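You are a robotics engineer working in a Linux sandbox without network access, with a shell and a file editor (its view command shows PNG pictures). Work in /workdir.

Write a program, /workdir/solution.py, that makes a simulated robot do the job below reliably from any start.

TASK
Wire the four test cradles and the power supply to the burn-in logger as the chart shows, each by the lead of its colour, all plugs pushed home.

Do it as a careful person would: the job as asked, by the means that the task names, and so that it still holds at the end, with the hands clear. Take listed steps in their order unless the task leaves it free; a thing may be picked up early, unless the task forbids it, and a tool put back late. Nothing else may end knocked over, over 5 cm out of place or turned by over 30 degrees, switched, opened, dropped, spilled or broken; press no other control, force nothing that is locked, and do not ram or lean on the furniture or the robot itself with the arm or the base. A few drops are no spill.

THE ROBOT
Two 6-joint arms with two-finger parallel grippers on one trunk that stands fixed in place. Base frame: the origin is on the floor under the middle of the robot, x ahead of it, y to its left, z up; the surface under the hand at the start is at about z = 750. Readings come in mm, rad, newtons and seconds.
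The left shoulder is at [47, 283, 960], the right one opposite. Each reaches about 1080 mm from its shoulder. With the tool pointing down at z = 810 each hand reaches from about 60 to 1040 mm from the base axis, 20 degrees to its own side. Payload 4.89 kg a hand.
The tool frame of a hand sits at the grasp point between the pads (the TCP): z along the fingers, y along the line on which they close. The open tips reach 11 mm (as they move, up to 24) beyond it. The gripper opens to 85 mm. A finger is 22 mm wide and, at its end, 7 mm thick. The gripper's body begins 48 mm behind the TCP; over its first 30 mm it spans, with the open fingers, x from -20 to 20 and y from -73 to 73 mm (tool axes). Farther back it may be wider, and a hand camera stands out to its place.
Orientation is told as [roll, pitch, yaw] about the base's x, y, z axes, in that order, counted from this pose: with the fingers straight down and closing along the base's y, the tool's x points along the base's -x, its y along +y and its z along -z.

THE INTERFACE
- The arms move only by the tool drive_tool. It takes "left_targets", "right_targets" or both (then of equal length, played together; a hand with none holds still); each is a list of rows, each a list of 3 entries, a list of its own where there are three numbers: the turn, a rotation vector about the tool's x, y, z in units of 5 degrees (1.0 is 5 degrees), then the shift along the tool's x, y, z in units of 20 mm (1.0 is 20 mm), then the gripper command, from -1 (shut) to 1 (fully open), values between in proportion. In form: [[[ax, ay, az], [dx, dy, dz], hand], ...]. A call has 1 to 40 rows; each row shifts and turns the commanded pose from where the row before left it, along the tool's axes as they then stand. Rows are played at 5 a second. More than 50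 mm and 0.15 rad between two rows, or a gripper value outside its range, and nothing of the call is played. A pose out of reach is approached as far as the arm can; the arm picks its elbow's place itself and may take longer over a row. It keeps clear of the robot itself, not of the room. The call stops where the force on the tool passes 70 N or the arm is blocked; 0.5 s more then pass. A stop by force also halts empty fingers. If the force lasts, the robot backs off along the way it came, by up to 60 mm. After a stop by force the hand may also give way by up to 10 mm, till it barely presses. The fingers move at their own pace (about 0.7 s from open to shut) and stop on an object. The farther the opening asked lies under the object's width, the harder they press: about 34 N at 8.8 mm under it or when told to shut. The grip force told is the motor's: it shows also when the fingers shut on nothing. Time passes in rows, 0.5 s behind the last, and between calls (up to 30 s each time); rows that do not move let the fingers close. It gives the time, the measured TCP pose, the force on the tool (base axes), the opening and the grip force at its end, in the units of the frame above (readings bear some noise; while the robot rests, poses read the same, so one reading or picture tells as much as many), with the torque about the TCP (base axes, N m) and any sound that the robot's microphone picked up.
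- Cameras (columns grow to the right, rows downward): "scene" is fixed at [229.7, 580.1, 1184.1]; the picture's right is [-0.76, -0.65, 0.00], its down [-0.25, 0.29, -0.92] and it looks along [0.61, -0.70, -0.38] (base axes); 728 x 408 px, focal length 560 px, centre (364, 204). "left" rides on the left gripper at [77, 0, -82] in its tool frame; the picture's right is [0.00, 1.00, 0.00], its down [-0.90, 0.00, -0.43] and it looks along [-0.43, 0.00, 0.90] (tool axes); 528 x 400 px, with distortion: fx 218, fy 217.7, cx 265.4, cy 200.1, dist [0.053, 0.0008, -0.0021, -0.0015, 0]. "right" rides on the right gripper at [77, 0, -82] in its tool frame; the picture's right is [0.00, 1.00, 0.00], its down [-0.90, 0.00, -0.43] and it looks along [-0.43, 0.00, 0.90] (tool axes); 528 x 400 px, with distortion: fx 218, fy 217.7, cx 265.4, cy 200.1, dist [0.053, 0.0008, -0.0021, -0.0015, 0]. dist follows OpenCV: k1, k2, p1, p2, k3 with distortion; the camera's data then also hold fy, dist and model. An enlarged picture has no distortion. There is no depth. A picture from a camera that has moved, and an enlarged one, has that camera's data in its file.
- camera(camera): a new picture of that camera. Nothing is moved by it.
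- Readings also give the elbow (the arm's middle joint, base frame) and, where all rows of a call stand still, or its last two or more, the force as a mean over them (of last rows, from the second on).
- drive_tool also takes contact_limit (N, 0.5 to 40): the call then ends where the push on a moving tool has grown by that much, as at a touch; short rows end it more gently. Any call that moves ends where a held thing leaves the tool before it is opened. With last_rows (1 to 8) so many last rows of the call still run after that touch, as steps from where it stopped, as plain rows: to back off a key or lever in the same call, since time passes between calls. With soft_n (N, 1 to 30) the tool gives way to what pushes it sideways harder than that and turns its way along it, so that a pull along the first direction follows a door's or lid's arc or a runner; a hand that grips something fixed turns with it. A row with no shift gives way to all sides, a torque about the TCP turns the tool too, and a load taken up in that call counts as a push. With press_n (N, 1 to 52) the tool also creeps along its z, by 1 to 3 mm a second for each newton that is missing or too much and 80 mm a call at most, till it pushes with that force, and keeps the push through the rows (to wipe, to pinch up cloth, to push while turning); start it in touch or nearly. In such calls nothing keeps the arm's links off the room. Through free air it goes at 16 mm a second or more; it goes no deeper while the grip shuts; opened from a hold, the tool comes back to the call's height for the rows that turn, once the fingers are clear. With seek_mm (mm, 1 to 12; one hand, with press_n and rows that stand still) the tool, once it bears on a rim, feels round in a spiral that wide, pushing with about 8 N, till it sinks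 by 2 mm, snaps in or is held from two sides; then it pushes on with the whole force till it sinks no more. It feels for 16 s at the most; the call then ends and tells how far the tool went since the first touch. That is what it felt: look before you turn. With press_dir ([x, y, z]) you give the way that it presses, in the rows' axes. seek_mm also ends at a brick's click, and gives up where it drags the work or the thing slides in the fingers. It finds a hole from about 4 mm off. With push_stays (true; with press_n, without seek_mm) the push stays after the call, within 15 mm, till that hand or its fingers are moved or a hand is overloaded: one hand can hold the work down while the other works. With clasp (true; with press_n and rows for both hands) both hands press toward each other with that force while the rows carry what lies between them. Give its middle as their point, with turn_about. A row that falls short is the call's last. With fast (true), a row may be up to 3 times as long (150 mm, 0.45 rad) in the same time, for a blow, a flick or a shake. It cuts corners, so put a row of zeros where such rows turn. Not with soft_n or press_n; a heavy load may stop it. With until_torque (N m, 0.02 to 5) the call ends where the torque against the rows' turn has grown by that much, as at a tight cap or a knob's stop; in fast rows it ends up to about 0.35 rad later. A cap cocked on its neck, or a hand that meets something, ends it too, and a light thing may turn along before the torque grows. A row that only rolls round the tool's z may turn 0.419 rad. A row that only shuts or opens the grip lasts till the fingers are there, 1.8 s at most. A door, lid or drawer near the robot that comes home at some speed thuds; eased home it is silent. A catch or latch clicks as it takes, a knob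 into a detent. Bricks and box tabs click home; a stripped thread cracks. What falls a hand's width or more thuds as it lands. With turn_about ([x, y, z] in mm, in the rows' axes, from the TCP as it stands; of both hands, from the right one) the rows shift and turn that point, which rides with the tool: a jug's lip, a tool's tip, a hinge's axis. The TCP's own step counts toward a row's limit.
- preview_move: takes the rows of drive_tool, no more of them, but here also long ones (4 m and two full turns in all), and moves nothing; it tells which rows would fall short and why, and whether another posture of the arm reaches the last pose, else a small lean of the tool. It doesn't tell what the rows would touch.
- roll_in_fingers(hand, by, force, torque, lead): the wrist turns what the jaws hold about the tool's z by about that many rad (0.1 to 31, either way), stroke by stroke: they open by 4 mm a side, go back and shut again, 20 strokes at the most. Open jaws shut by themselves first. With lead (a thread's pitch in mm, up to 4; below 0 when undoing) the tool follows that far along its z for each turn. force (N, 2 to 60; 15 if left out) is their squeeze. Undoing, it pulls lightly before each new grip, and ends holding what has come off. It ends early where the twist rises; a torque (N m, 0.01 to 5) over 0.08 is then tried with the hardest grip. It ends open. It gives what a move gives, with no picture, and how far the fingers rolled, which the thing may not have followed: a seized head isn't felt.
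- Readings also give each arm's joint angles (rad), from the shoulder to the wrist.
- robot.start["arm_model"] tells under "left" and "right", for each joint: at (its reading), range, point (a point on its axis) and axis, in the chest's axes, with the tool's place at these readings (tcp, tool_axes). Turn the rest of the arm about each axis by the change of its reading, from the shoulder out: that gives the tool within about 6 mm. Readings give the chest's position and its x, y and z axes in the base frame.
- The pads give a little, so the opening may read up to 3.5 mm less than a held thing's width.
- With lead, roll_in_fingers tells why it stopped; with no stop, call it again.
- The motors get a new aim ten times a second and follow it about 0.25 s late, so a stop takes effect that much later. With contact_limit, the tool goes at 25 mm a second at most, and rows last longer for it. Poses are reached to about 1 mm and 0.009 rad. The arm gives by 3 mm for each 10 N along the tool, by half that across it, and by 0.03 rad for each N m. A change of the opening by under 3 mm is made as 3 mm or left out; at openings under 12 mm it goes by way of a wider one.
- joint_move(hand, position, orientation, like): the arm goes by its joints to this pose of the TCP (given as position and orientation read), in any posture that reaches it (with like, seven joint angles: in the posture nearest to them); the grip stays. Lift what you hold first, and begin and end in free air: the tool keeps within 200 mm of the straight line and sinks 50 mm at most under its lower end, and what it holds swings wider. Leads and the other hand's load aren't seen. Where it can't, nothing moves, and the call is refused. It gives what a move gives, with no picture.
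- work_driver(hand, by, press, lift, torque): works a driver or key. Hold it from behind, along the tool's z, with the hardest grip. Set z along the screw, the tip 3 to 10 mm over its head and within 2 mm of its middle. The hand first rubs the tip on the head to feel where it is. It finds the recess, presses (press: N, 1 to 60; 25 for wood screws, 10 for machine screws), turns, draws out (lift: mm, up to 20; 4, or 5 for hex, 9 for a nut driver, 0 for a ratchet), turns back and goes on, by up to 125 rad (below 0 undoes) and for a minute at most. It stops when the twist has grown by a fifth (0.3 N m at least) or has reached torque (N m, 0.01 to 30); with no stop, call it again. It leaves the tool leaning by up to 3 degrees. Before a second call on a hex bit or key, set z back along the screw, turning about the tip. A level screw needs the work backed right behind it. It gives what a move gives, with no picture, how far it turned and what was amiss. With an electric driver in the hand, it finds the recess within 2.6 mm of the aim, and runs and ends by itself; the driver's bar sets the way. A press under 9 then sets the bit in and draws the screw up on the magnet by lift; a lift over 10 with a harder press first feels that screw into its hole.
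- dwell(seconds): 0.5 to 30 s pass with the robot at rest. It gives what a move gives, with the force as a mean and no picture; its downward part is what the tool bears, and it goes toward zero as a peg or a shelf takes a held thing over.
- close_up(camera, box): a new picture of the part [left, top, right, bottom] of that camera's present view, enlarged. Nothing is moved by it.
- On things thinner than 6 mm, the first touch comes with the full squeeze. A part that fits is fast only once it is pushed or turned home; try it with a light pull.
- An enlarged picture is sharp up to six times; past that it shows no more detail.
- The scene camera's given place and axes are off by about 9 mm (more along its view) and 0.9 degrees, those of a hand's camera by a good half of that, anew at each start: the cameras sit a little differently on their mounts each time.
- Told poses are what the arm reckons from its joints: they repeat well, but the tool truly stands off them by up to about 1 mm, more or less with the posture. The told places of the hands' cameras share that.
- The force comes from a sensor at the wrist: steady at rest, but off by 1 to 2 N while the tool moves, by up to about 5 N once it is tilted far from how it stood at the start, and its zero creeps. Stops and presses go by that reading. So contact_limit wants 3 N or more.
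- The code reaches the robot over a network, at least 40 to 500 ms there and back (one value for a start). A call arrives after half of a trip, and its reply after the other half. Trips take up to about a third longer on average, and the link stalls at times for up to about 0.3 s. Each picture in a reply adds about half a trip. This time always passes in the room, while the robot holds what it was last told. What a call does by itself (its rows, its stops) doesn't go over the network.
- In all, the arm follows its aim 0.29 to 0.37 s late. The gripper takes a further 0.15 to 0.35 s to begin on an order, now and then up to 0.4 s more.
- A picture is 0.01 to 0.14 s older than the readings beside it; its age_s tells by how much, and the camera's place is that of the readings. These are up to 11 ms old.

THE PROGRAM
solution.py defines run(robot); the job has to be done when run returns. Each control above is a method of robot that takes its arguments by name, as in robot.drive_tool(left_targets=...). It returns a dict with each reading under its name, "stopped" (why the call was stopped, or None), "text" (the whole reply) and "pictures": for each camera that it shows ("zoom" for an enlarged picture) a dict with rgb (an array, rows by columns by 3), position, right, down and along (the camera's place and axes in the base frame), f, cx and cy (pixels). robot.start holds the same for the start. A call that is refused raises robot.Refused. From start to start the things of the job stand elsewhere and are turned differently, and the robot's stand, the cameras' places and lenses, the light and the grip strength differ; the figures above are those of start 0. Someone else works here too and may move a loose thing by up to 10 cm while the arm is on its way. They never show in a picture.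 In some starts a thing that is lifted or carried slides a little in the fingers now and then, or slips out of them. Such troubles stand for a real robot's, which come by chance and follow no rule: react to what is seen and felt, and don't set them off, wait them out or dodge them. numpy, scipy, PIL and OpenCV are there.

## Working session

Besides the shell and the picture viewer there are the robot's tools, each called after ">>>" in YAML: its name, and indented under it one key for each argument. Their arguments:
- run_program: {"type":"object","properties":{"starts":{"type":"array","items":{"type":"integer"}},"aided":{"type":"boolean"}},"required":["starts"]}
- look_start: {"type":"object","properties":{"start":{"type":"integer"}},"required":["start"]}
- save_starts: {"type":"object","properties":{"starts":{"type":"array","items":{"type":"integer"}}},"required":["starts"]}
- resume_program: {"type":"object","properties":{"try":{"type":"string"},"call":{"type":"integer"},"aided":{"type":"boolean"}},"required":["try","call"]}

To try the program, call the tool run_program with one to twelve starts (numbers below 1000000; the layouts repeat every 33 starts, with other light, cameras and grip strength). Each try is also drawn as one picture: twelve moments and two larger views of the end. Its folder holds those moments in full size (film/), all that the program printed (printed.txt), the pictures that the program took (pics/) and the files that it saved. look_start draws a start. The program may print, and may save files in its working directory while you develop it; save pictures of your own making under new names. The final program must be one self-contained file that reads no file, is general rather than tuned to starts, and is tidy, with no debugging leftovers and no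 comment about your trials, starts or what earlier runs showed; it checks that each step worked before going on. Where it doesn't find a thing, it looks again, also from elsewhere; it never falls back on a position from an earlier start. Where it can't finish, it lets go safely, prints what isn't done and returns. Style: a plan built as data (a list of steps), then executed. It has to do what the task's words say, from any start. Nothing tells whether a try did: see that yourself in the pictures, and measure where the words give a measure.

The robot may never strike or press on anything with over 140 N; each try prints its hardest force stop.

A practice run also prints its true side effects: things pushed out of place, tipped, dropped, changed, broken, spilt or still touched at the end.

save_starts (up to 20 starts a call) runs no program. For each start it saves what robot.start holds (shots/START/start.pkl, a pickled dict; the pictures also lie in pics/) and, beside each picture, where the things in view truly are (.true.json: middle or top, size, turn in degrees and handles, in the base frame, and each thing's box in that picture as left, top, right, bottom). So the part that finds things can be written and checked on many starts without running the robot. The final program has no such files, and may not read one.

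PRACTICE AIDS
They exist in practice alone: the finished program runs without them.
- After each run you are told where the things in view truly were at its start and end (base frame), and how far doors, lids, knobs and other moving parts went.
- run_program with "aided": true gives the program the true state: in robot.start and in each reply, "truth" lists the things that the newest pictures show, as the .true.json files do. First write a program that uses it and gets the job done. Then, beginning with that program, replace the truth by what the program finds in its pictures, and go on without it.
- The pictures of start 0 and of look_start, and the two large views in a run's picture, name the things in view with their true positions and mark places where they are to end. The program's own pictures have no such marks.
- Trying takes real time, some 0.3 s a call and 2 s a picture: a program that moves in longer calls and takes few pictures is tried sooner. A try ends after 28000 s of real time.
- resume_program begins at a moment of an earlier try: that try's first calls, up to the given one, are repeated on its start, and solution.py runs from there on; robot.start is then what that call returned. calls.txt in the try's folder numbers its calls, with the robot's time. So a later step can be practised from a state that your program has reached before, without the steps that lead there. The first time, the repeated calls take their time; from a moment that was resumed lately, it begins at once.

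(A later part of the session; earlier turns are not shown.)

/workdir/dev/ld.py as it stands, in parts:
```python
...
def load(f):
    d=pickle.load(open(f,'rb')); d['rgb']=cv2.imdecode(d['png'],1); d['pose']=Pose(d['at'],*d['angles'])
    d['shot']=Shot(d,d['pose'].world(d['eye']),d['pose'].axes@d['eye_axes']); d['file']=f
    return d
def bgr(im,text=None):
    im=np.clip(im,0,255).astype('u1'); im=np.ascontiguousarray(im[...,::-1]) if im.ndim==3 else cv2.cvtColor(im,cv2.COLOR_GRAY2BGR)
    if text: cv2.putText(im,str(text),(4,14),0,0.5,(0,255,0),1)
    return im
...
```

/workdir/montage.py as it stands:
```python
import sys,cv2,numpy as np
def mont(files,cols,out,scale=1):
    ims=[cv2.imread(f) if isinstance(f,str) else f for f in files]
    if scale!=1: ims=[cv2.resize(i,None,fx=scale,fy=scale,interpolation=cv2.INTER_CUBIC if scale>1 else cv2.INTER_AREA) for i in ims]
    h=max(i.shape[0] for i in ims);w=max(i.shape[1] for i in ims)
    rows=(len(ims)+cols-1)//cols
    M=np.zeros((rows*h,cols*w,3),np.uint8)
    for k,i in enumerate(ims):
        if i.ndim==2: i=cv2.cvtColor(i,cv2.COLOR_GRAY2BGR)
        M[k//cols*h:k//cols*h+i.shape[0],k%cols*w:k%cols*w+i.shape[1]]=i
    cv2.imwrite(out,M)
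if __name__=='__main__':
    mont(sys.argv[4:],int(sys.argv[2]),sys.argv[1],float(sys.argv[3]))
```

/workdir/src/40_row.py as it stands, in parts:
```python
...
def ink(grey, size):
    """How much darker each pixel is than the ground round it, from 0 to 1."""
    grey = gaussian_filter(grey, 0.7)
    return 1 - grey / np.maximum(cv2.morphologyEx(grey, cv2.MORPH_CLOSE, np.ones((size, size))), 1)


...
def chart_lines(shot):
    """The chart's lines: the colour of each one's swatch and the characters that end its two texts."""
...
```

```bash
cd /workdir; cat src/50_grips.py src/60_held.py
```

```text
# ------------------------------------------------------------------------------------------- grips

# The outer outline of a finger: how far it stands beyond the pad's face, how far above the tip.
FINGER_OUTLINE = [(0, 0), (2.3, 0), (4.7, 0), (7, 0), (7, 5), (10.5, 6.5), (14.5, 8), (15, 14), (15, 20), (15, 27),
                  (15, 33), (19, 37), (23, 41), (27, 45), (31, 49), (35, 53), (40, 62), (46, 73), (52, 85)]
BEST_PITCH = -15.0
CARRY_Z = BENCH_Z + 58.0

# A way to take a lead. Only a firm grip, square and low on the plug's body, can push the plug home.
Grip = namedtuple("Grip", "hand pose opening width firm on_bench cost")


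@functools.lru_cache(maxsize=None)
def gripper_points(opening, width):
    """Points on the gripper, and on the way of its closing fingers, in the tool frame."""
    tip = finger_length(width)
    outline = [(opening / 2 + out, up) for out, up in FINGER_OUTLINE]
    outline += [(half, 0) for half in np.arange(width / 2 + 2.5, opening / 2, 1.5)]
    points = [(x, side * half, tip - up) for half, up in outline for side in (1, -1) for x in np.linspace(-11, 11, 7)]
    points += [(x, y, tip - up) for up, half_x, half_y in ((45, 19.5, 20), (70, 21, 40), (100, 37.5, 40))
               for x, y in grid([-half_x, half_x], [-half_y, 0, half_y])]
    points += [CAMERA_EYE + (x, y, 25) for x, y in grid([-25, 0, 25], [-25, 0, 25])]
    return np.array(points)


def gripping_pose(hand, at, yaw, opening, width, roll, pitch, height):
    """The pose with the finger tips astride a place and their lowest corner at a height over the bench."""
    tips = np.array([0, 0, finger_length(width)])
    sunk = (opening / 2 + 7) * abs(math.sin(math.radians(roll))) + 11 * abs(math.sin(math.radians(pitch)))
    return Pose.putting(tips, np.append(at, BENCH_Z + height + sunk), roll, pitch, hand.wrist_yaw(at, yaw))


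def body_grips(hand, plug):
    """Grips on the plug's body: square ones, then leaning, raised and reversed ones."""
    width = plug.kind.width
    styles = [(0, pitch, 0, abs(pitch - BEST_PITCH) / 8) for pitch in (BEST_PITCH, -22, -8, 0)]
    styles += [(0, pitch, CORD + 0.6, 2 - pitch / 8) for pitch in (0, -6)]
    styles += [(side * roll, 0, height, 1 + roll / 5 + height / 2) for side in (1, -1)
               for roll, height in ((6, 0), (10, 0), (13, 0), (16, 0), (19, 0), (5, CORD + 0.2))]
    for (roll, pitch, height, cost), play, back, aside, flip in itertools.product(
            styles, (9, 6.5, 4.5), (14, 17, 9, 22), (0, 1.5, -1.5), (0, 180)):
        upper_edge = height + ((width + play) / 2 + 7 + width / 2) * abs(math.sin(math.radians(roll)))
        if upper_edge > 7.2 or abs(aside) > play / 2 - 1.7 or (flip and pitch not in (0, BEST_PITCH)):
            continue
        pose = gripping_pose(hand, placed([-back, aside], plug.at, plug.yaw), plug.yaw + flip,
                             width + play, width, roll, pitch, height)
        firm = not (roll or height or flip) and back in (14, 17)
        yield Grip(hand, pose, width + play, width, firm, not height,
                   cost + (9 - play) / 2.5 + abs(back - 14) / 4 + abs(aside) / 3 + flip / 360)


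def cord_grips(hand, trail):
    """Grips on the cord, the nearer to the plug the better."""
    for (k, (at, yaw)), roll, play, flip in itertools.product(enumerate(trail[:-2]), (0, 7, -7), (10, 7), (0, 180)):
        pose = gripping_pose(hand, at, yaw + flip, CORD + play, CORD, roll, 0, 0)
        yield Grip(hand, pose, CORD + play, CORD, False, True, 7 + k / 3 + abs(roll) / 4 + (10 - play) / 3 + flip / 360)


def room_for(grip, bench, heights):
    """How far the gripper stays above all that is in its way, at the grip and a little beside it."""
    points = grip.pose.world(gripper_points(grip.opening, grip.width))
    return [(points[:, 2] - BENCH_Z - bench.sample(layer, points[:, :2])).min() for layer in heights]


def moved(pose, plug, at, yaw):
    """The pose that brings a plug, held at that pose, to another place and heading."""
    change = yaw - plug.yaw
    place = placed(pose.at[:2] - plug.at, at, change)
    return Pose(np.append(place, pose.at[2]), *(pose.angles + [0, 0, change]))


# -------------------------------------------------------------------------- the plug in the fingers

class Hold(namedtuple("Hold", "front pitch")):
    """The middle of the plug's front face in the tool frame, and the tool's pitch that keeps it level."""

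    def pose(self, at):
        return Pose.putting(self.front, at, pitch=self.pitch)


def expected_hold(pose, plug, bench_z=BENCH_Z):
    front = (np.append(plug.at, bench_z + PLUG_HEIGHT / 2) - pose.at) @ pose.axes
    return Hold(front * [1, 0, 1], pose.angles[1])


def measure_hold(hand, colour, kind, hold):
    hand.picture([198, 190, 330, 290])
    return hold
```

```bash
cd /workdir; cat src/70_job.py; cat dev/hooks.py; cat lg.sh mk.sh; cat dev/ld.py
```

```text
# ----------------------------------------------------------------------------------------- the job

# Push the plug of the lead of this colour home in this socket.
Step = namedtuple("Step", "colour socket")
TUG = 6.0


class Job:
    """What is known of the room, and the actions that the steps are made of."""

    def __init__(self, rig):
        self.rig = rig
        self.sockets, self.done = [], []
        self.face = self.middle = self.bench = None
        self.plugs = {}

    # ----- looking

    def hover(self, hand, eye, pitches=(0, -12, -24, -36)):
        """The pose that puts the hand's camera at a place, as upright as the arm's reach allows."""
        poses = [Pose.putting(hand.eye, np.array(eye, float), pitch=pitch) for pitch in pitches]
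        return next((pose for pose in poses if hand.spare_reach(pose) > 25), poses[-1])

    def make_room(self, hand, *places):
        """Have the other hand stand well aside of these places."""
        other = self.rig.other(hand)
        nearest = max(other.side * place[1] for place in places)
        if other.side * other.aim.at[1] < nearest + 400 or other.aim.at[2] < BENCH_Z + 200:
            other.move(Pose([600, other.side * max(nearest + 440, 300), 1030]))

    def go(self, hand, *way):
        """Move a hand through free air."""
        self.make_room(hand, *(pose.at for pose in way))
        if not hand.move(*way):
            raise Trouble(f"the {hand.name} arm was held up on its way")

    def find_supply(self):
        left = self.rig.hands[0]
        for x, y in ((720, 230), (780, 330), (660, 120), (760, 0)):
            left.asked_gap = FULL_GAP
            self.go(left, Pose([x, y, 1070]))
            front = supply_front(left.shot([0, 0, 528, 400]))
            if front is not None:
                return front
        raise Trouble("the power supply was not found")

    def find_sockets(self):
        """Look along the boxes from above and from low in front, starting at the supply."""
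        face, start = self.find_supply()
        for shift in (0, 35, -35):
            sightings = []
            for along, back, up, pitch in ((-20, 130, 190, -25), (-150, 185, 125, -50), (-280, 130, 190, -25)):
                sides = dict(zip(self.rig.hands, start + shift + along - np.array([0, 370])))
                for hand in sides:
                    hand.asked_gap = FULL_GAP
                self.rig.move({hand: [self.hover(hand, [face - back, y, BENCH_Z + up], [pitch, pitch - 12])]
                               for hand, y in sides.items()})
                for hand, y in sides.items():
                    shot = hand.look([[face, y + dy, BENCH_Z + dz] for dy, dz in grid([-150, 150], [5, BOX_HEIGHT])])
                    sightings += sight_sockets(hand, shot, face)
            self.sockets = gather_sockets(sightings) if sightings else []
            if self.sockets:
                face = np.mean([socket.at[0] for socket in self.sockets])
            if Counter(socket.kind for socket in self.sockets) == SOCKET_COUNTS:
                self.face, self.middle = face, (self.sockets[0].at[1] + self.sockets[-1].at[1]) / 2
                return
        raise Trouble("the ten sockets were not all found")

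    def read_wiring(self):
        logger = np.mean([socket.at[1] for socket in self.sockets if socket.kind is WIDE])
        hand = self.rig.hands[int(logger < 0)]
        for back, aside, up, half in ((210, 0, 190, 200), (170, 30, 170, 170), (250, -30, 220, 280), (170, -50, 190, 200)):
            self.go(hand, self.hover(hand, [self.face - back, logger + aside, BENCH_Z + up], [-68]))
            board = [[self.face + 160, logger + dy, BENCH_Z + dz] for dy, dz in grid([-half, half], [50, 210])]
            wiring = read_chart(hand.look(board), self.sockets)
            if wiring:
                return wiring
        raise Trouble("the chart could not be read")

    def enter(self, shot, close=False):
        """Add a shot to the map, leaving out the plugs that are in their sockets."""
        self.bench.add(shot, close)
        for colour, socket in self.done:
            ends = np.array([socket.at - [socket.kind.length + 4, 0, 0], socket.at])
            shadows = shot.eye + (ends - shot.eye) * (shot.eye[2] - BENCH_Z - 4) / (shot.eye[2] - socket.at[2])
            self.bench.likeness[colour][self.bench.near(shadows[:, :2], socket.kind.width / 2 + 5)] = 0

    def survey(self, plan, shift=0.0):
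        """Map the bench with both hands and find the plugs that the plan still needs."""
        for hand in self.rig.hands:
            hand.asked_gap = FULL_GAP
        self.rig.move({hand: [self.hover(hand, [self.face - 175, self.middle + shift + hand.side * 215, BENCH_Z + 370])]
                       for hand in self.rig.hands})
        self.bench = Bench(self.face, self.middle)
        for hand in self.rig.hands:
            self.enter(hand.look([[self.face - back, self.middle + shift + hand.side * out, BENCH_Z]
                                  for back, out in grid([0, 275], [-10, 460])]))
        self.plugs = {}
        for colour in COLOURS:
            steps = [step for step in plan if step.colour == colour]
            plugs = self.bench.find_plugs(colour, [step.socket.kind for step in steps]) if steps else []
            cost = [[np.sum((plug.at - step.socket.at[:2]) ** 2) + 1e9 * (plug.kind is not step.socket.kind)
                     for step in steps] for plug in plugs]
            if plugs:
                self.plugs.update({steps[k]: plugs[j] for j, k in zip(*linear_sum_assignment(cost))})

    def look_closely(self, hand, plug):
        """The plug as it is seen from just above it."""
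        middle = placed([-plug.kind.length / 2, 0], plug.at, plug.yaw)
        centre = placed([-30, 0], middle, plug.yaw)
        self.go(hand, self.hover(hand, [min(middle[0] - 25, self.face - 50), middle[1], BENCH_Z + 225]))
        self.enter(hand.look([[x, y, BENCH_Z] for x, y in centre + grid([-70, 70], [-95, 95])]), close=True)
        kinds = [ROUND] if plug.kind is ROUND else [WIDE, NARROW]
        fits = [self.bench.fit_plug(plug.colour, kind, blob, kind.width) for blob in self.bench.blobs(plug.colour)
                for kind in kinds if np.linalg.norm(blob - middle) < 40]
        best = max(fits, key=lambda fit: fit.fit, default=None)
        if best is None or best.fit < 0.5:
            raise Trouble("the plug is not where it was")
        return best

    # ----- choosing

    def heights(self, plug, trail=()):
        """How high things stand on the bench, but for a plug and a stretch of its cord."""
        bench = self.bench
        own = bench.footprint(plug, 2.3)
        if len(trail):
            own |= bench.near([at for at, _ in trail], CORD / 2 + 2.3)
        loose = np.zeros(own.shape, np.float32)
        for colour, likeness in bench.likeness.items():
            there = gaussian_filter(likeness, 0.8) > 0.5
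            height = np.full(own.shape, CORD)
            across = there & bench.footprint(plug, -1.5)
            if colour != plug.colour and colour in COLOURS and across.sum() > 20:
                height[bench.near(bench.cells[across].mean(0), 25)] = PLUG_HEIGHT + CORD
            for step in self.done:
                if step.colour == colour:
                    away = np.linalg.norm(bench.cells - step.socket.at[:2] + [36, 0], axis=2)
                    height = np.maximum(height, 44 * ramp(-away, -100, -15))
            loose = np.maximum(loose, height * there)
        thick = cv2.morphologyEx((~own & (loose > 0)).astype(np.uint8), cv2.MORPH_OPEN, disc(9))
        loose = np.maximum(loose, thick * PLUG_HEIGHT)
        for other in self.plugs.values():
            if other.colour != plug.colour:
                loose = np.maximum(loose, bench.footprint(other, 0) * PLUG_HEIGHT)
        heights = np.pad(loose * ~own, ((0, 220), (0, 0))).astype(np.float32)
        beyond = bench.corner[0] + np.arange(len(heights))[:, None] - self.face
        sides = bench.cells[0, :, 1]
        heights[(beyond >= 0) & (sides < self.sockets[0].at[1] + 45) & (sides > self.sockets[-1].at[1] - 55)] = BOX_HEIGHT
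        for socket in self.sockets:
            aside = abs(sides - socket.at[1])
            if socket.kind is NARROW:
                heights[(beyond > 8) & (aside < 50)] = 105
            if any(step.socket is socket for step in self.done):
                heights[(beyond > -40) & (beyond < 0) & (aside < socket.kind.width / 2 + 3)] = socket.at[2] - BENCH_Z + 8
        heights[beyond.ravel() > 80] = 300
        return heights, cv2.dilate(heights, disc(5))

    def reaches(self, hand, hold, socket):
        return hand.spare_reach(hold.pose(socket.place(hand) + [8, 0, 0])) > 12

    def best_grip(self, plug, socket, tried=()):
        """The best way to take a plug: a grip that can push it home, else one that can move it."""
        def first_possible(grips, heights):
            best = None
            for grip in sorted(grips, key=lambda grip: grip.cost):
                if best and best.cost <= grip.cost:
                    break
                hand = grip.hand
                if min(hand.spare_reach(grip.pose.shifted(UP * up)) for up in (0, 70)) < 10:
                    continue
                exact, wide = room_for(grip, self.bench, heights)
                if exact < -0.1 or (grip.firm and not self.reaches(hand, expected_hold(grip.pose, plug), socket)):
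                    continue
                cost = grip.cost + 2 * (wide < -0.1) + 3 * sum(
                    (old.firm, old.width, *old.pose.angles[:2]) == (grip.firm, grip.width, *grip.pose.angles[:2])
                    for old in tried)
                if best is None or cost < best.cost:
                    best = grip._replace(cost=cost)
            return best

        def handy(grip):
            far = grip.hand.side * (socket.at[1] if grip.firm else plug.at[1]) < 0
            return grip._replace(cost=grip.cost + 0.7 * far + 8 * (not grip.firm))

        grips = [grip for hand in self.rig.hands for grip in body_grips(hand, plug)]
        grips += [grip._replace(firm=False) for grip in grips if grip.firm]
        best = first_possible(map(handy, grips), self.heights(plug))
        if best is None or best.cost > 15:
            trail = self.bench.cord_of(plug, 200)
            grips = [grip for hand in self.rig.hands for grip in cord_grips(hand, trail)]
            choice = [best, first_possible(map(handy, grips), self.heights(plug, trail))]
            best = min(filter(None, choice), key=lambda grip: grip.cost, default=None)
        return best

    def free_spot(self, grip, plug, socket):
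        """The pose that lays a plug down where it can be taken firmly by an arm that reaches its socket."""
        bench = self.bench
        own = (bench.likeness[plug.colour] > 0.2) & bench.near(plug.at, 90)
        blocked = (self.heights(plug)[0][:len(own)] > 0) & ~own | ~bench.top
        room = cv2.distanceTransform((~blocked).astype(np.uint8), cv2.DIST_L2, 5)
        places = bench.cells[50:245:6, ::6].reshape(-1, 2)
        middle = placed([-plug.kind.length / 2, 0], plug.at, plug.yaw)
        distance = np.linalg.norm(places - middle, axis=1)
        cost = 6 * np.maximum(32 - bench.sample(room, places), 0) + distance / 4 + 100 * (distance < 30)
        cost += np.linalg.norm(places - socket.at[:2], axis=1) / 10
        for step in self.done:
            span = np.linalg.norm(places - step.socket.at[:2], axis=1)
            cost += 2 * np.maximum(100 - span, 0) + (step.colour == plug.colour) * 5 * np.maximum(span - 330, 0)
        for k in np.argsort(cost)[:1500]:
            for yaw in plug.yaw + np.sign(plug.yaw) * np.array([0, -40, -80]):
                laid = plug._replace(at=places[k] + heading(yaw) * plug.kind.length / 2, yaw=yaw)
                pose = moved(grip.pose, plug, laid.at, yaw)
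                retakes = (next(body_grips(hand, laid)) for hand in self.rig.hands)
                if (grip.hand.spare_reach(pose.shifted(UP * 60)) > 15 and any(
                        again.hand.spare_reach(again.pose.shifted(UP * 70)) > 20
                        and self.reaches(again.hand, expected_hold(again.pose, laid), socket) for again in retakes)):
                    return pose
        raise Trouble("there is no free spot for the plug")

    def urgency(self, step):
        """Plugs near the boxes come first, and last those whose cord would come to lie on another plug."""
        if step not in self.plugs:
            return -100.0
        plug, socket = self.plugs[step], step.socket
        way = np.sign(socket.at[1] - plug.at[1]) if abs(socket.at[1] - plug.at[1]) > 150 else 0
        way = way or -np.sign(heading(plug.yaw)[1])
        strand = socket.at[:2] + np.array([[-10, 0], [-55, 0], [-80, 40 * way], [-90, 110 * way]])
        others = [other for key, other in self.plugs.items() if key != step]
        covered = sum(self.bench.sample(self.bench.near(strand, 35), np.array([other.at for other in others]))) if others else 0
        return (plug.at[0] - self.face) / 50 - 2 * covered

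    # ----- acting

    def take(self, grip):
        """Close the fingers on the lead; gives the bench's height as the arm reckons it."""
        hand = grip.hand
        hand.asked_gap = grip.opening
        high = grip.pose.shifted(UP * 110 - [max(grip.pose.at[0] - self.face + 60, 0), 0, 0])
        near_boxes = grip.pose.at[0] > self.face - 70
        self.go(hand, high, grip.pose.shifted(UP * (55 if near_boxes else 20)))
        if hand.move(grip.pose.shifted(UP * 6), contact_limit=5):
            hand.move(grip.pose.shifted(UP * -0.8 * grip.on_bench), step=2, contact_limit=5)
        short = hand.pose.at[2] - grip.pose.at[2]
        if short > 2.2:
            raise Trouble("the fingers met something on their way down")
        touching = grip.on_bench and hand.force[2] > 1.5
        hand.grip(0.0)
        if abs(hand.gap - grip.width) > (3.0 if grip.width == CORD else 1.2):
            raise Trouble(f"the fingers closed on {hand.gap:.1f} mm")
        return BENCH_Z + short * touching

    def carry(self, hand, *way):
        width = hand.gap
        if not hand.move(*way, contact_limit=TUG):
            raise Trouble("the plug was held back" if hand.gap > width - 1.5 else "the plug slipped out")

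    def lifted(self, pose):
        """The way up to carrying height and clear of the boxes."""
        up = pose.shifted(UP * (CARRY_Z - BENCH_Z - PLUG_HEIGHT / 2))
        return up, up.shifted([min(self.face - 70 - up.at[0], 0), 0, 0])

    def release(self, hand, play=6.0):
        hand.grip(hand.gap + play)
        hand.move(hand.aim.shifted(UP * 25), contact_limit=8)
        hand.move(hand.aim.shifted([min(self.face - 60 - hand.aim.at[0], 0), 0, 70]))

    def shift(self, grip, plug, socket):
        """Move a plug to a free spot."""
        spot = self.free_spot(grip, plug, socket)
        self.make_room(grip.hand, grip.pose.at, spot.at)
        self.take(grip)
        self.carry(grip.hand, *self.lifted(grip.pose), self.lifted(spot)[0], spot.shifted(UP * 8))
        grip.hand.move(spot.shifted(UP * 0.7), step=2.5, contact_limit=4)
        self.release(grip.hand)

    def push_home(self, hand, hold, step):
        """Push the held plug into its socket; tells whether it snapped home."""
        kind, mouth = step.socket.kind, step.socket.place(hand)
        heard = len(self.rig.sounds)

        def at(gap):
            return hold.pose(mouth - [gap, 0, 0])

        def gap():
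            return mouth[0] - hand.pose.world(hold.front)[0]

        def home():
            return any("snap" in sound for sound in self.rig.sounds[heard:]) and gap() < 3

        hand.move(at(kind.shell + 2), step=3)
        hand.move(at(-7), step=2, contact_limit=20)
        for seek in (4, 6, None):
            if not home() and gap() < kind.shell - 2.5:
                hand.move(hand.aim.shifted([14, 0, 0]), step=2, contact_limit=25)
            if home() or not seek:
                break
            hand.move(at(kind.shell + 1.5), step=4)
            self.rig.drive({hand: hand.still(10)}, press_n=25, seek_mm=seek, press_dir=hand.aim.axes[0].tolist())
            hand.aim = hand.pose
        return home()

    def plug_in(self, grip, plug, step):
        hand, mouth = grip.hand, step.socket.place(grip.hand)
        self.make_room(hand, grip.pose.at, mouth)
        bench_z = self.take(grip)
        hold = expected_hold(hand.pose, plug, bench_z)
        self.carry(hand, *self.lifted(grip.pose), hold.pose(np.append(mouth[:2] - [60, 0], CARRY_Z)),
                   hold.pose(mouth - [30, 0, -4]), hold.pose(mouth - [plug.kind.shell + 7, 0, 0]))
        hold = measure_hold(hand, step.colour, plug.kind, hold)
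        if not self.push_home(hand, hold, step):
            raise Trouble("the plug did not go in")
        hand.move(hand.aim.shifted([-0.1 * abs(hand.force[0]), 0, 0]))
        self.release(hand)
        self.done.append(step)

    def let_go(self):
        """Lay down what a hand holds and lift both hands clear."""
        for hand in self.rig.hands:
            pose = hand.aim = hand.pose
            if hand.asked_gap == 0 and hand.gap > 1.5 and pose.at[2] > BENCH_Z + 35:
                back = pose.shifted([min(self.face - 100 - pose.at[0], 0), 0, 0])
                hand.move(back, contact_limit=TUG)
                hand.move(hand.aim.shifted(UP * (BENCH_Z + 25 - hand.aim.at[2])), step=4, contact_limit=4)
            if pose.at[2] < BENCH_Z + 120:
                self.release(hand)

    def do(self, step, tried):
        """Try a step; tells whether it is done, as the plug may only have been moved."""
        if step not in self.plugs:
            raise Trouble("the plug was not found")
        plug = self.plugs[step]
        grip = self.best_grip(plug, step.socket, tried)
        plug = self.look_closely(grip.hand if grip else self.rig.hands[int(plug.at[1] < 0)], plug)
        if plug.kind is not step.socket.kind:
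            raise Trouble("that was the lead's other plug")
        grip = self.best_grip(plug, step.socket, tried)
        if grip is None:
            raise Trouble("there is no room for the fingers")
        tried.append(grip)
        if grip.firm:
            self.plug_in(grip, plug, step)
        else:
            self.shift(grip, plug, step.socket)
        return grip.firm

    def execute(self, plan):
        """Work off the steps. One that fails waits for the others and is then tried another way."""
        tried, failures = defaultdict(list), Counter()
        moved_last = None
        while plan and min(failures[step] for step in plan) < 6:
            self.survey(plan)
            step = max(plan, key=lambda step: self.urgency(step) - 1.5 * failures[step] + 10 * (step == moved_last))
            moved_last = None
            try:
                if self.do(step, tried[step]):
                    plan.remove(step)
                else:
                    moved_last = step
                    failures[step] += 0.5
            except Trouble:
                failures[step] += 1
                self.let_go()


def run(robot):
    job = Job(Rig(robot))
    calibrate_cameras(job.rig)
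    job.find_sockets()
    plan = [Step(colour, socket) for colour, ends in job.read_wiring().items() for socket in ends]
    job.execute(plan)
    job.survey(plan)
    for step in plan:
        print(f"not done: the {step.socket.kind.name} {step.colour} plug is not in its socket")

# ===== development hooks =====
import pickle, time, sys, traceback
np.set_printoptions(precision=2, suppress=True, linewidth=170)
T0 = time.time(); CALLS = [0]; TAG = ['']; EXTRA = {}
def log(*a):
    with open('log.txt', 'a') as f: print(*a, file=f)
_call = Rig.call
def call(self, control, **k):
    r = _call(self, control, **k); CALLS[0] += 1
    if control == 'drive_tool':
        for h in SIDES:
            if h + '_targets' in k:
                log('  #%d %.1f' % (CALLS[0], r['clock']), h[0], len(k[h + '_targets']), r[h + '_position'], np.degrees(r[h + '_orientation']).round(1), 'F', r[h + '_wrist_force'], 'gap', r[h + '_finger_gap'], r[h + '_grasp_force'], {a: b for a, b in k.items() if 'targets' not in a and a != 'press_dir'} or '', (r['stopped'] or '')[:75], [l[:150] for l in r['text'].split('\n') if not l.startswith(('left_', 'right_', 'chest', 'clock', 'stopped', 'left joints', 'right joints'))] or '')
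    elif 'heard' in r['text']: log('  #%d' % CALLS[0], control, [l for l in r['text'].split('\n') if 'heard' in l])
    return r
Rig.call = call
_picture = Hand.picture
def picture(self, box):
    p = _picture(self, box); f = sys._getframe(1)
    while f.f_code.co_name in ('look', 'shot', 'picture', '<listcomp>'): f = f.f_back
    name = 'p%03d_%s_%s' % (CALLS[0], TAG[0] or f.f_code.co_name, self.name[0])
    pose = self.pose
    d = dict(f=p['f'], cx=p['cx'], cy=p['cy'], png=cv2.imencode('.png', p['rgb'])[1], eye=self.eye, eye_axes=self.eye_axes, at=pose.at, angles=pose.angles, gap=self.gap, hand=self.name, truth=self.rig.reading.get('truth'), **EXTRA)
    pickle.dump(d, open(name + '.pk', 'wb')); log('  pic', name)
    return p
Hand.picture = picture
def traced(name, show=lambda r: r):
    f = globals()[name]
    def g(*a, **k):
        t = time.process_time(); r = f(*a, **k); log('>', name, show(r), '(%.1fs)' % (time.process_time() - t)); return r
    globals()[name] = g
traced('fit_mount')

def ptxt(p): return '%s-%s(%.0f,%.0f,%.0f|%.2f)' % (p.kind.name[0], p.colour, *p.at, p.yaw, p.fit)
def gtxt(g): return g and '%s %s w%.0f open%.1f %s %s cost %.1f' % (g.hand.name, 'FIRM' if g.firm else 'shift', g.width, g.opening, g.pose.at.round(1), g.pose.angles.round(0), g.cost)
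def wrapm(name, before=None, after=None):
    f = getattr(Job, name)
    def g(self, *a, **k):
        if before: before(self, *a, **k)
        t = time.process_time()
        try: r = f(self, *a, **k)
        except Trouble as e:
            if name in ('do', 'find_sockets', 'read_wiring', 'inspect'): log('!!! %s: %s' % (name, e))
            raise
        if after: after(self, r, time.process_time() - t, *a, **k)
        return r
    setattr(Job, name, g)
SHOW = {'red': (0, 0, 255), 'yellow': (0, 255, 255), 'blue': (255, 80, 0), 'white': (255, 255, 255), 'black': (0, 200, 0), 'blend': (160, 0, 160)}
def savemap(job, name, plugs, grip=None):
    b = job.bench; im = np.clip(sum(b.likeness[c][..., None] * SHOW[c] for c in SHOW) + b.top[..., None] * 35., 0, 255).astype('u1')
    for p in plugs:
        k = p.kind; P = placed([[0, k.width / 2], [-k.length, k.width / 2], [-k.length, -k.width / 2], [0, -k.width / 2], [k.shell + 4, 0]], p.at, p.yaw) - b.corner
        cv2.polylines(im, [np.round(P[:, ::-1] * 16).astype('i4')], True, (255, 0, 255), 1, cv2.LINE_AA, 4)
    if grip:
        for s in (1, -1):
            P = grip.pose.world([[x, s * (grip.opening / 2 + y), finger_length(grip.width)] for x, y in ((-11, 0), (11, 0), (11, 7), (-11, 7))])[:, :2] - b.corner
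            cv2.polylines(im, [np.round(P[:, ::-1] * 16).astype('i4')], True, (255, 255, 0), 1, cv2.LINE_AA, 4)
    cv2.imwrite('m%03d_%s.png' % (CALLS[0], name), im[::-1, ::-1])
def _sv(j, r, t, *a, **k):
    log('> survey (%.1fs)' % t, ' '.join(ptxt(p) for p in j.plugs.values())); savemap(j, 'survey', j.plugs.values())
wrapm('survey', after=_sv)
def _do(j, step, *a):
    log('=== #%d t=%.0f real=%.0f step %s %s y=%.0f' % (CALLS[0], j.rig.reading['clock'], time.time() - T0, step.colour, step.socket.kind.name, step.socket.at[1])); EXTRA.update(colour=step.colour, kind=step.socket.kind.name, socket=step.socket.at, face=j.face)
wrapm('do', before=_do, after=lambda j, r, t, *a: log('> do', r))
wrapm('look_closely', after=lambda j, r, t, *a: log('> close', ptxt(r)))
def _bg(j, r, t, plug, *a):
    log('> grip (%.1fs)' % t, gtxt(r)); savemap(j, 'grip', [plug], r)
wrapm('best_grip', after=_bg)
wrapm('free_spot', after=lambda j, r, t, *a: log('> spot (%.1fs)' % t, r.at.round(0), r.angles.round(0)))
wrapm('find_sockets', after=lambda j, r, t: log('> sockets', ' '.join(s.kind.name[0] + ''.join('%s%s' % (h.name[0], p.round(1)) for h, p in s.places.items()) for s in j.sockets)))
wrapm('read_wiring', after=lambda j, r, t: log('> wiring', {c: [j.sockets.index(s) for s in e] for c, e in r.items()}))
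wrapm('push_home', before=lambda j, h, hold, s: log('> push', hold.front.round(2), round(hold.pitch, 1)), after=lambda j, r, t, h, hold, s: log('> pushed', r, 'front at', (h.pose.world(hold.front) - s.socket.place(h)).round(1)))
_measure = measure_hold
def measure_hold(hand, colour, kind, hold, *a):
    EXTRA.update(hold=(hold.front, hold.pitch)); r = _measure(hand, colour, kind, hold, *a)
    log('> hold', hold.front.round(1), round(hold.pitch, 1), '->', r and (r.front.round(1), round(r.pitch, 1))); return r
_run = run
def run(robot):
    try: _run(robot)
    except Exception:
        log(traceback.format_exc()); print(traceback.format_exc()[-300:])
    log('END t=? real=%.0f' % (time.time() - T0))
#!/bin/sh
# brief log
grep -E "^(===|!!!|> (do|grip|close|pushed|spot|hold|inspect)|END|Trace)|heard|seek|pop" $1/log.txt | sed -E 's/^  (#[0-9]+) [0-9.]+ ([lr]) .*(seek_mm.: [0-9]).*/  \1 SEEK \3/; s/^  (#[0-9]+) .*(heard[^]]*).*/  \1 \2/' | cut -c1-${2:-130}
#!/bin/sh
cd /workdir && cat src/*.py dev/hooks.py "$@" > solution.py && python -c "import ast;ast.parse(open('solution.py').read())"
import glob,pickle,sys,os
sys.path.insert(0,'/workdir')
exec(''.join(open(f).read() for f in sorted(glob.glob('/workdir/src/*.py'))))
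from montage import mont
np.set_printoptions(precision=2, suppress=True, linewidth=170)
def load(f):
    d=pickle.load(open(f,'rb')); d['rgb']=cv2.imdecode(d['png'],1); d['pose']=Pose(d['at'],*d['angles'])
    d['shot']=Shot(d,d['pose'].world(d['eye']),d['pose'].axes@d['eye_axes']); d['file']=f
    return d
def bgr(im,text=None):
    im=np.clip(im,0,255).astype('u1'); im=np.ascontiguousarray(im[...,::-1]) if im.ndim==3 else cv2.cvtColor(im,cv2.COLOR_GRAY2BGR)
    if text: cv2.putText(im,str(text),(4,14),0,0.5,(0,255,0),1)
    return im
SHOW={'red':(255,0,0),'yellow':(255,255,0),'blue':(0,80,255),'white':(255,255,255),'black':(0,255,0),'blend':(160,0,160)}
def showmap(b,plugs=(),text=None):
    im=sum(b.likeness[c][...,None]*SHOW[c] for c in SHOW)+b.top[...,None]*np.array([35,35,35.])
    im=bgr(im,text)
    for p in plugs:
        k=p.kind; P=placed([[0,k.width/2],[-k.length,k.width/2],[-k.length,-k.width/2],[0,-k.width/2],[k.shell+4,0]],p.at,p.yaw)-b.corner
        cv2.polylines(im,[np.round(P[:,::-1]*16).astype('i4')],True,(255,0,255),1,cv2.LINE_AA,4)
    return im
def truth_front(t):
    k={'wide':WIDE,'narrow':NARROW,'round':ROUND}[t['name'].split()[0]]; yaw=t['yaw']+90
    tot=k.shell+k.length+10
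    return k,np.array(t['centre'][:2])+heading(yaw)*(tot/2-k.shell),wrap(yaw)
```

```bash
cd /workdir; cat dev/s2.py dev/s4.py dev/v1.py; ls runs/012_start105 runs/012_start33 | head -150; nproc
```

```text
exec(open('/workdir/dev/ld.py').read())
for run in sorted(glob.glob('runs/011_*')):
    d=load(glob.glob(run+'/p*wide_l.pk')[0]); fr=supply_front(d['shot'])
    S=[]
    for f in sorted(glob.glob(run+'/p*_row_*'))+glob.glob(run+'/p*chart*'):
        d=load(f); S+=sight_sockets(sys.intern(d['hand']),d['shot'],fr[0]-3)
    so=gather_sockets(S); L=chart_lines(d['shot'])
    w=read_chart(d['shot'],so)
    print(run[14:],fr,len(S),''.join(s.kind.name[0] for s in so),len(L),w and {c:[so.index(s)-len(so)+10 for s in e] for c,e in w.items()})
    if len(L)==5 and run.endswith(('101','26')):
        print(np.array([l[0] for l in L]))
        for k,kind in ((1,NARROW),(2,WIDE)): print(np.array([l[k] for l in L])@np.array([s.label for s in so if s.kind is kind]).T)
exec(open('/workdir/dev/ld.py').read())
ims=[]
for st in (101,103,110,142):
    d=load(glob.glob('runs/011_start%d/p*chart*'%st)[0]); rgb=d['shot'].rgb[::-1,::-1]
    ims+=[bgr(rgb[:230,60:470],st),bgr((ink(rgb.min(2),41)>0.22)[:230,60:470]*255.)]
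d=load(glob.glob('runs/011_start110/p*wide_l*')[0])
cells = np.indices((250, 700)).transpose(1, 2, 0) * 2.0 + [600, -700]
rgb,seen=d['shot'].rectified(np.dstack([cells, np.full(cells.shape[:2], BENCH_Z)]))
ims+=[bgr(rgb[:230,290:]),bgr((bluishness(rgb)<-0.8)[:230,290:]*255.)]
mont(ims,2,'v/a.png',1.3)
exec(open('/workdir/dev/ld.py').read())
fs=sys.argv[4:]
ims=[]
for f in fs:
    d=load(f); ims.append(bgr(d['rgb'],f.split('start')[-1]))
print([i.shape for i in ims][:4], d['f'])
mont(ims,int(sys.argv[2]),sys.argv[1],float(sys.argv[3]))
runs/012_start105:
calls.txt
film
film.png
log.txt
p003_calibrate_cameras_l.pk
p004_calibrate_cameras_r.pk
p007_calibrate_cameras_l.pk
p008_calibrate_cameras_r.pk
p010_find_supply_l.pk
p012_find_sockets_l.pk
p013_find_sockets_r.pk
p015_find_sockets_l.pk
p016_find_sockets_r.pk
p018_find_sockets_l.pk
p019_find_sockets_r.pk
p022_read_wiring_r.pk
p024_read_wiring_r.pk
p026_read_wiring_r.pk
p028_read_wiring_r.pk
pics
printed.txt
solution.py

runs/012_start33:
calls.txt
film
film.png
log.txt
m027_grip.png
m027_survey.png
m030_grip.png
m042_grip.png
m042_survey.png
m044_grip.png
m061_grip.png
m061_survey.png
m064_grip.png
m081_grip.png
m081_survey.png
m083_grip.png
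m099_grip.png
m099_survey.png
m102_grip.png
m118_grip.png
m118_survey.png
m121_grip.png
m133_grip.png
m133_survey.png
m136_grip.png
m152_grip.png
m152_survey.png
m154_grip.png
m164_grip.png
m164_survey.png
m166_grip.png
m181_grip.png
m181_survey.png
m183_grip.png
m198_grip.png
m198_survey.png
m200_grip.png
m210_grip.png
m210_survey.png
m212_grip.png
m222_grip.png
m222_survey.png
m224_grip.png
m239_grip.png
m239_survey.png
m242_grip.png
m257_grip.png
m257_survey.png
m259_grip.png
m269_grip.png
m269_survey.png
m271_grip.png
m281_grip.png
m281_survey.png
m283_grip.png
m293_survey.png
p003_calibrate_cameras_l.pk
p004_calibrate_cameras_r.pk
p007_calibrate_cameras_l.pk
p008_calibrate_cameras_r.pk
p010_find_supply_l.pk
p012_find_sockets_l.pk
p013_find_sockets_r.pk
p015_find_sockets_l.pk
p016_find_sockets_r.pk
p018_find_sockets_l.pk
p019_find_sockets_r.pk
p022_read_wiring_r.pk
p024_read_wiring_r.pk
p026_survey_l.pk
p027_survey_r.pk
p030_look_closely_r.pk
p041_survey_l.pk
p042_survey_r.pk
p044_look_closely_r.pk
p051_measure_hold_r.pk
p060_survey_l.pk
p061_survey_r.pk
p064_look_closely_r.pk
p071_measure_hold_r.pk
p080_survey_l.pk
p081_survey_r.pk
p083_look_closely_l.pk
p090_measure_hold_l.pk
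p098_survey_l.pk
p099_survey_r.pk
p102_look_closely_r.pk
p109_measure_hold_r.pk
p117_survey_l.pk
p118_survey_r.pk
p121_look_closely_l.pk
p132_survey_l.pk
p133_survey_r.pk
p136_look_closely_r.pk
p142_measure_hold_r.pk
p151_survey_l.pk
p152_survey_r.pk
p154_look_closely_l.pk
p163_survey_l.pk
p164_survey_r.pk
p166_look_closely_r.pk
p172_measure_hold_r.pk
p180_survey_l.pk
p181_survey_r.pk
p183_look_closely_l.pk
p189_measure_hold_l.pk
p197_survey_l.pk
p198_survey_r.pk
p200_look_closely_l.pk
p209_survey_l.pk
p210_survey_r.pk
p212_look_closely_l.pk
p221_survey_l.pk
p222_survey_r.pk
p224_look_closely_r.pk
p230_measure_hold_r.pk
p238_survey_l.pk
p239_survey_r.pk
p242_look_closely_r.pk
p248_measure_hold_r.pk
p256_survey_l.pk
p257_survey_r.pk
p259_look_closely_l.pk
p268_survey_l.pk
p269_survey_r.pk
2
```

```bash
cd /workdir; cat > dev/s5.py <<'E'
exec(open('/workdir/dev/ld.py').read())
ims=[]
for f in ['runs/012_start105/p022_read_wiring_r.pk','runs/012_start105/p024_read_wiring_r.pk','runs/012_start33/p022_read_wiring_r.pk']:
    d=load(f); rgb=d['shot'].rgb[::-1,::-1]
    print(rgb.shape,d['f'],len(chart_lines(d['shot'])))
    ims+=[bgr(rgb),bgr((ink(rgb.min(2),41)>0.15)*255.)]
mont(ims,2,'v/a.png',1.2)
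E
python dev/s5.py
```

```text
(399, 528, 3) 473.8 5
(399, 528, 3) 495.8 2
(399, 528, 3) 468.4 3
```

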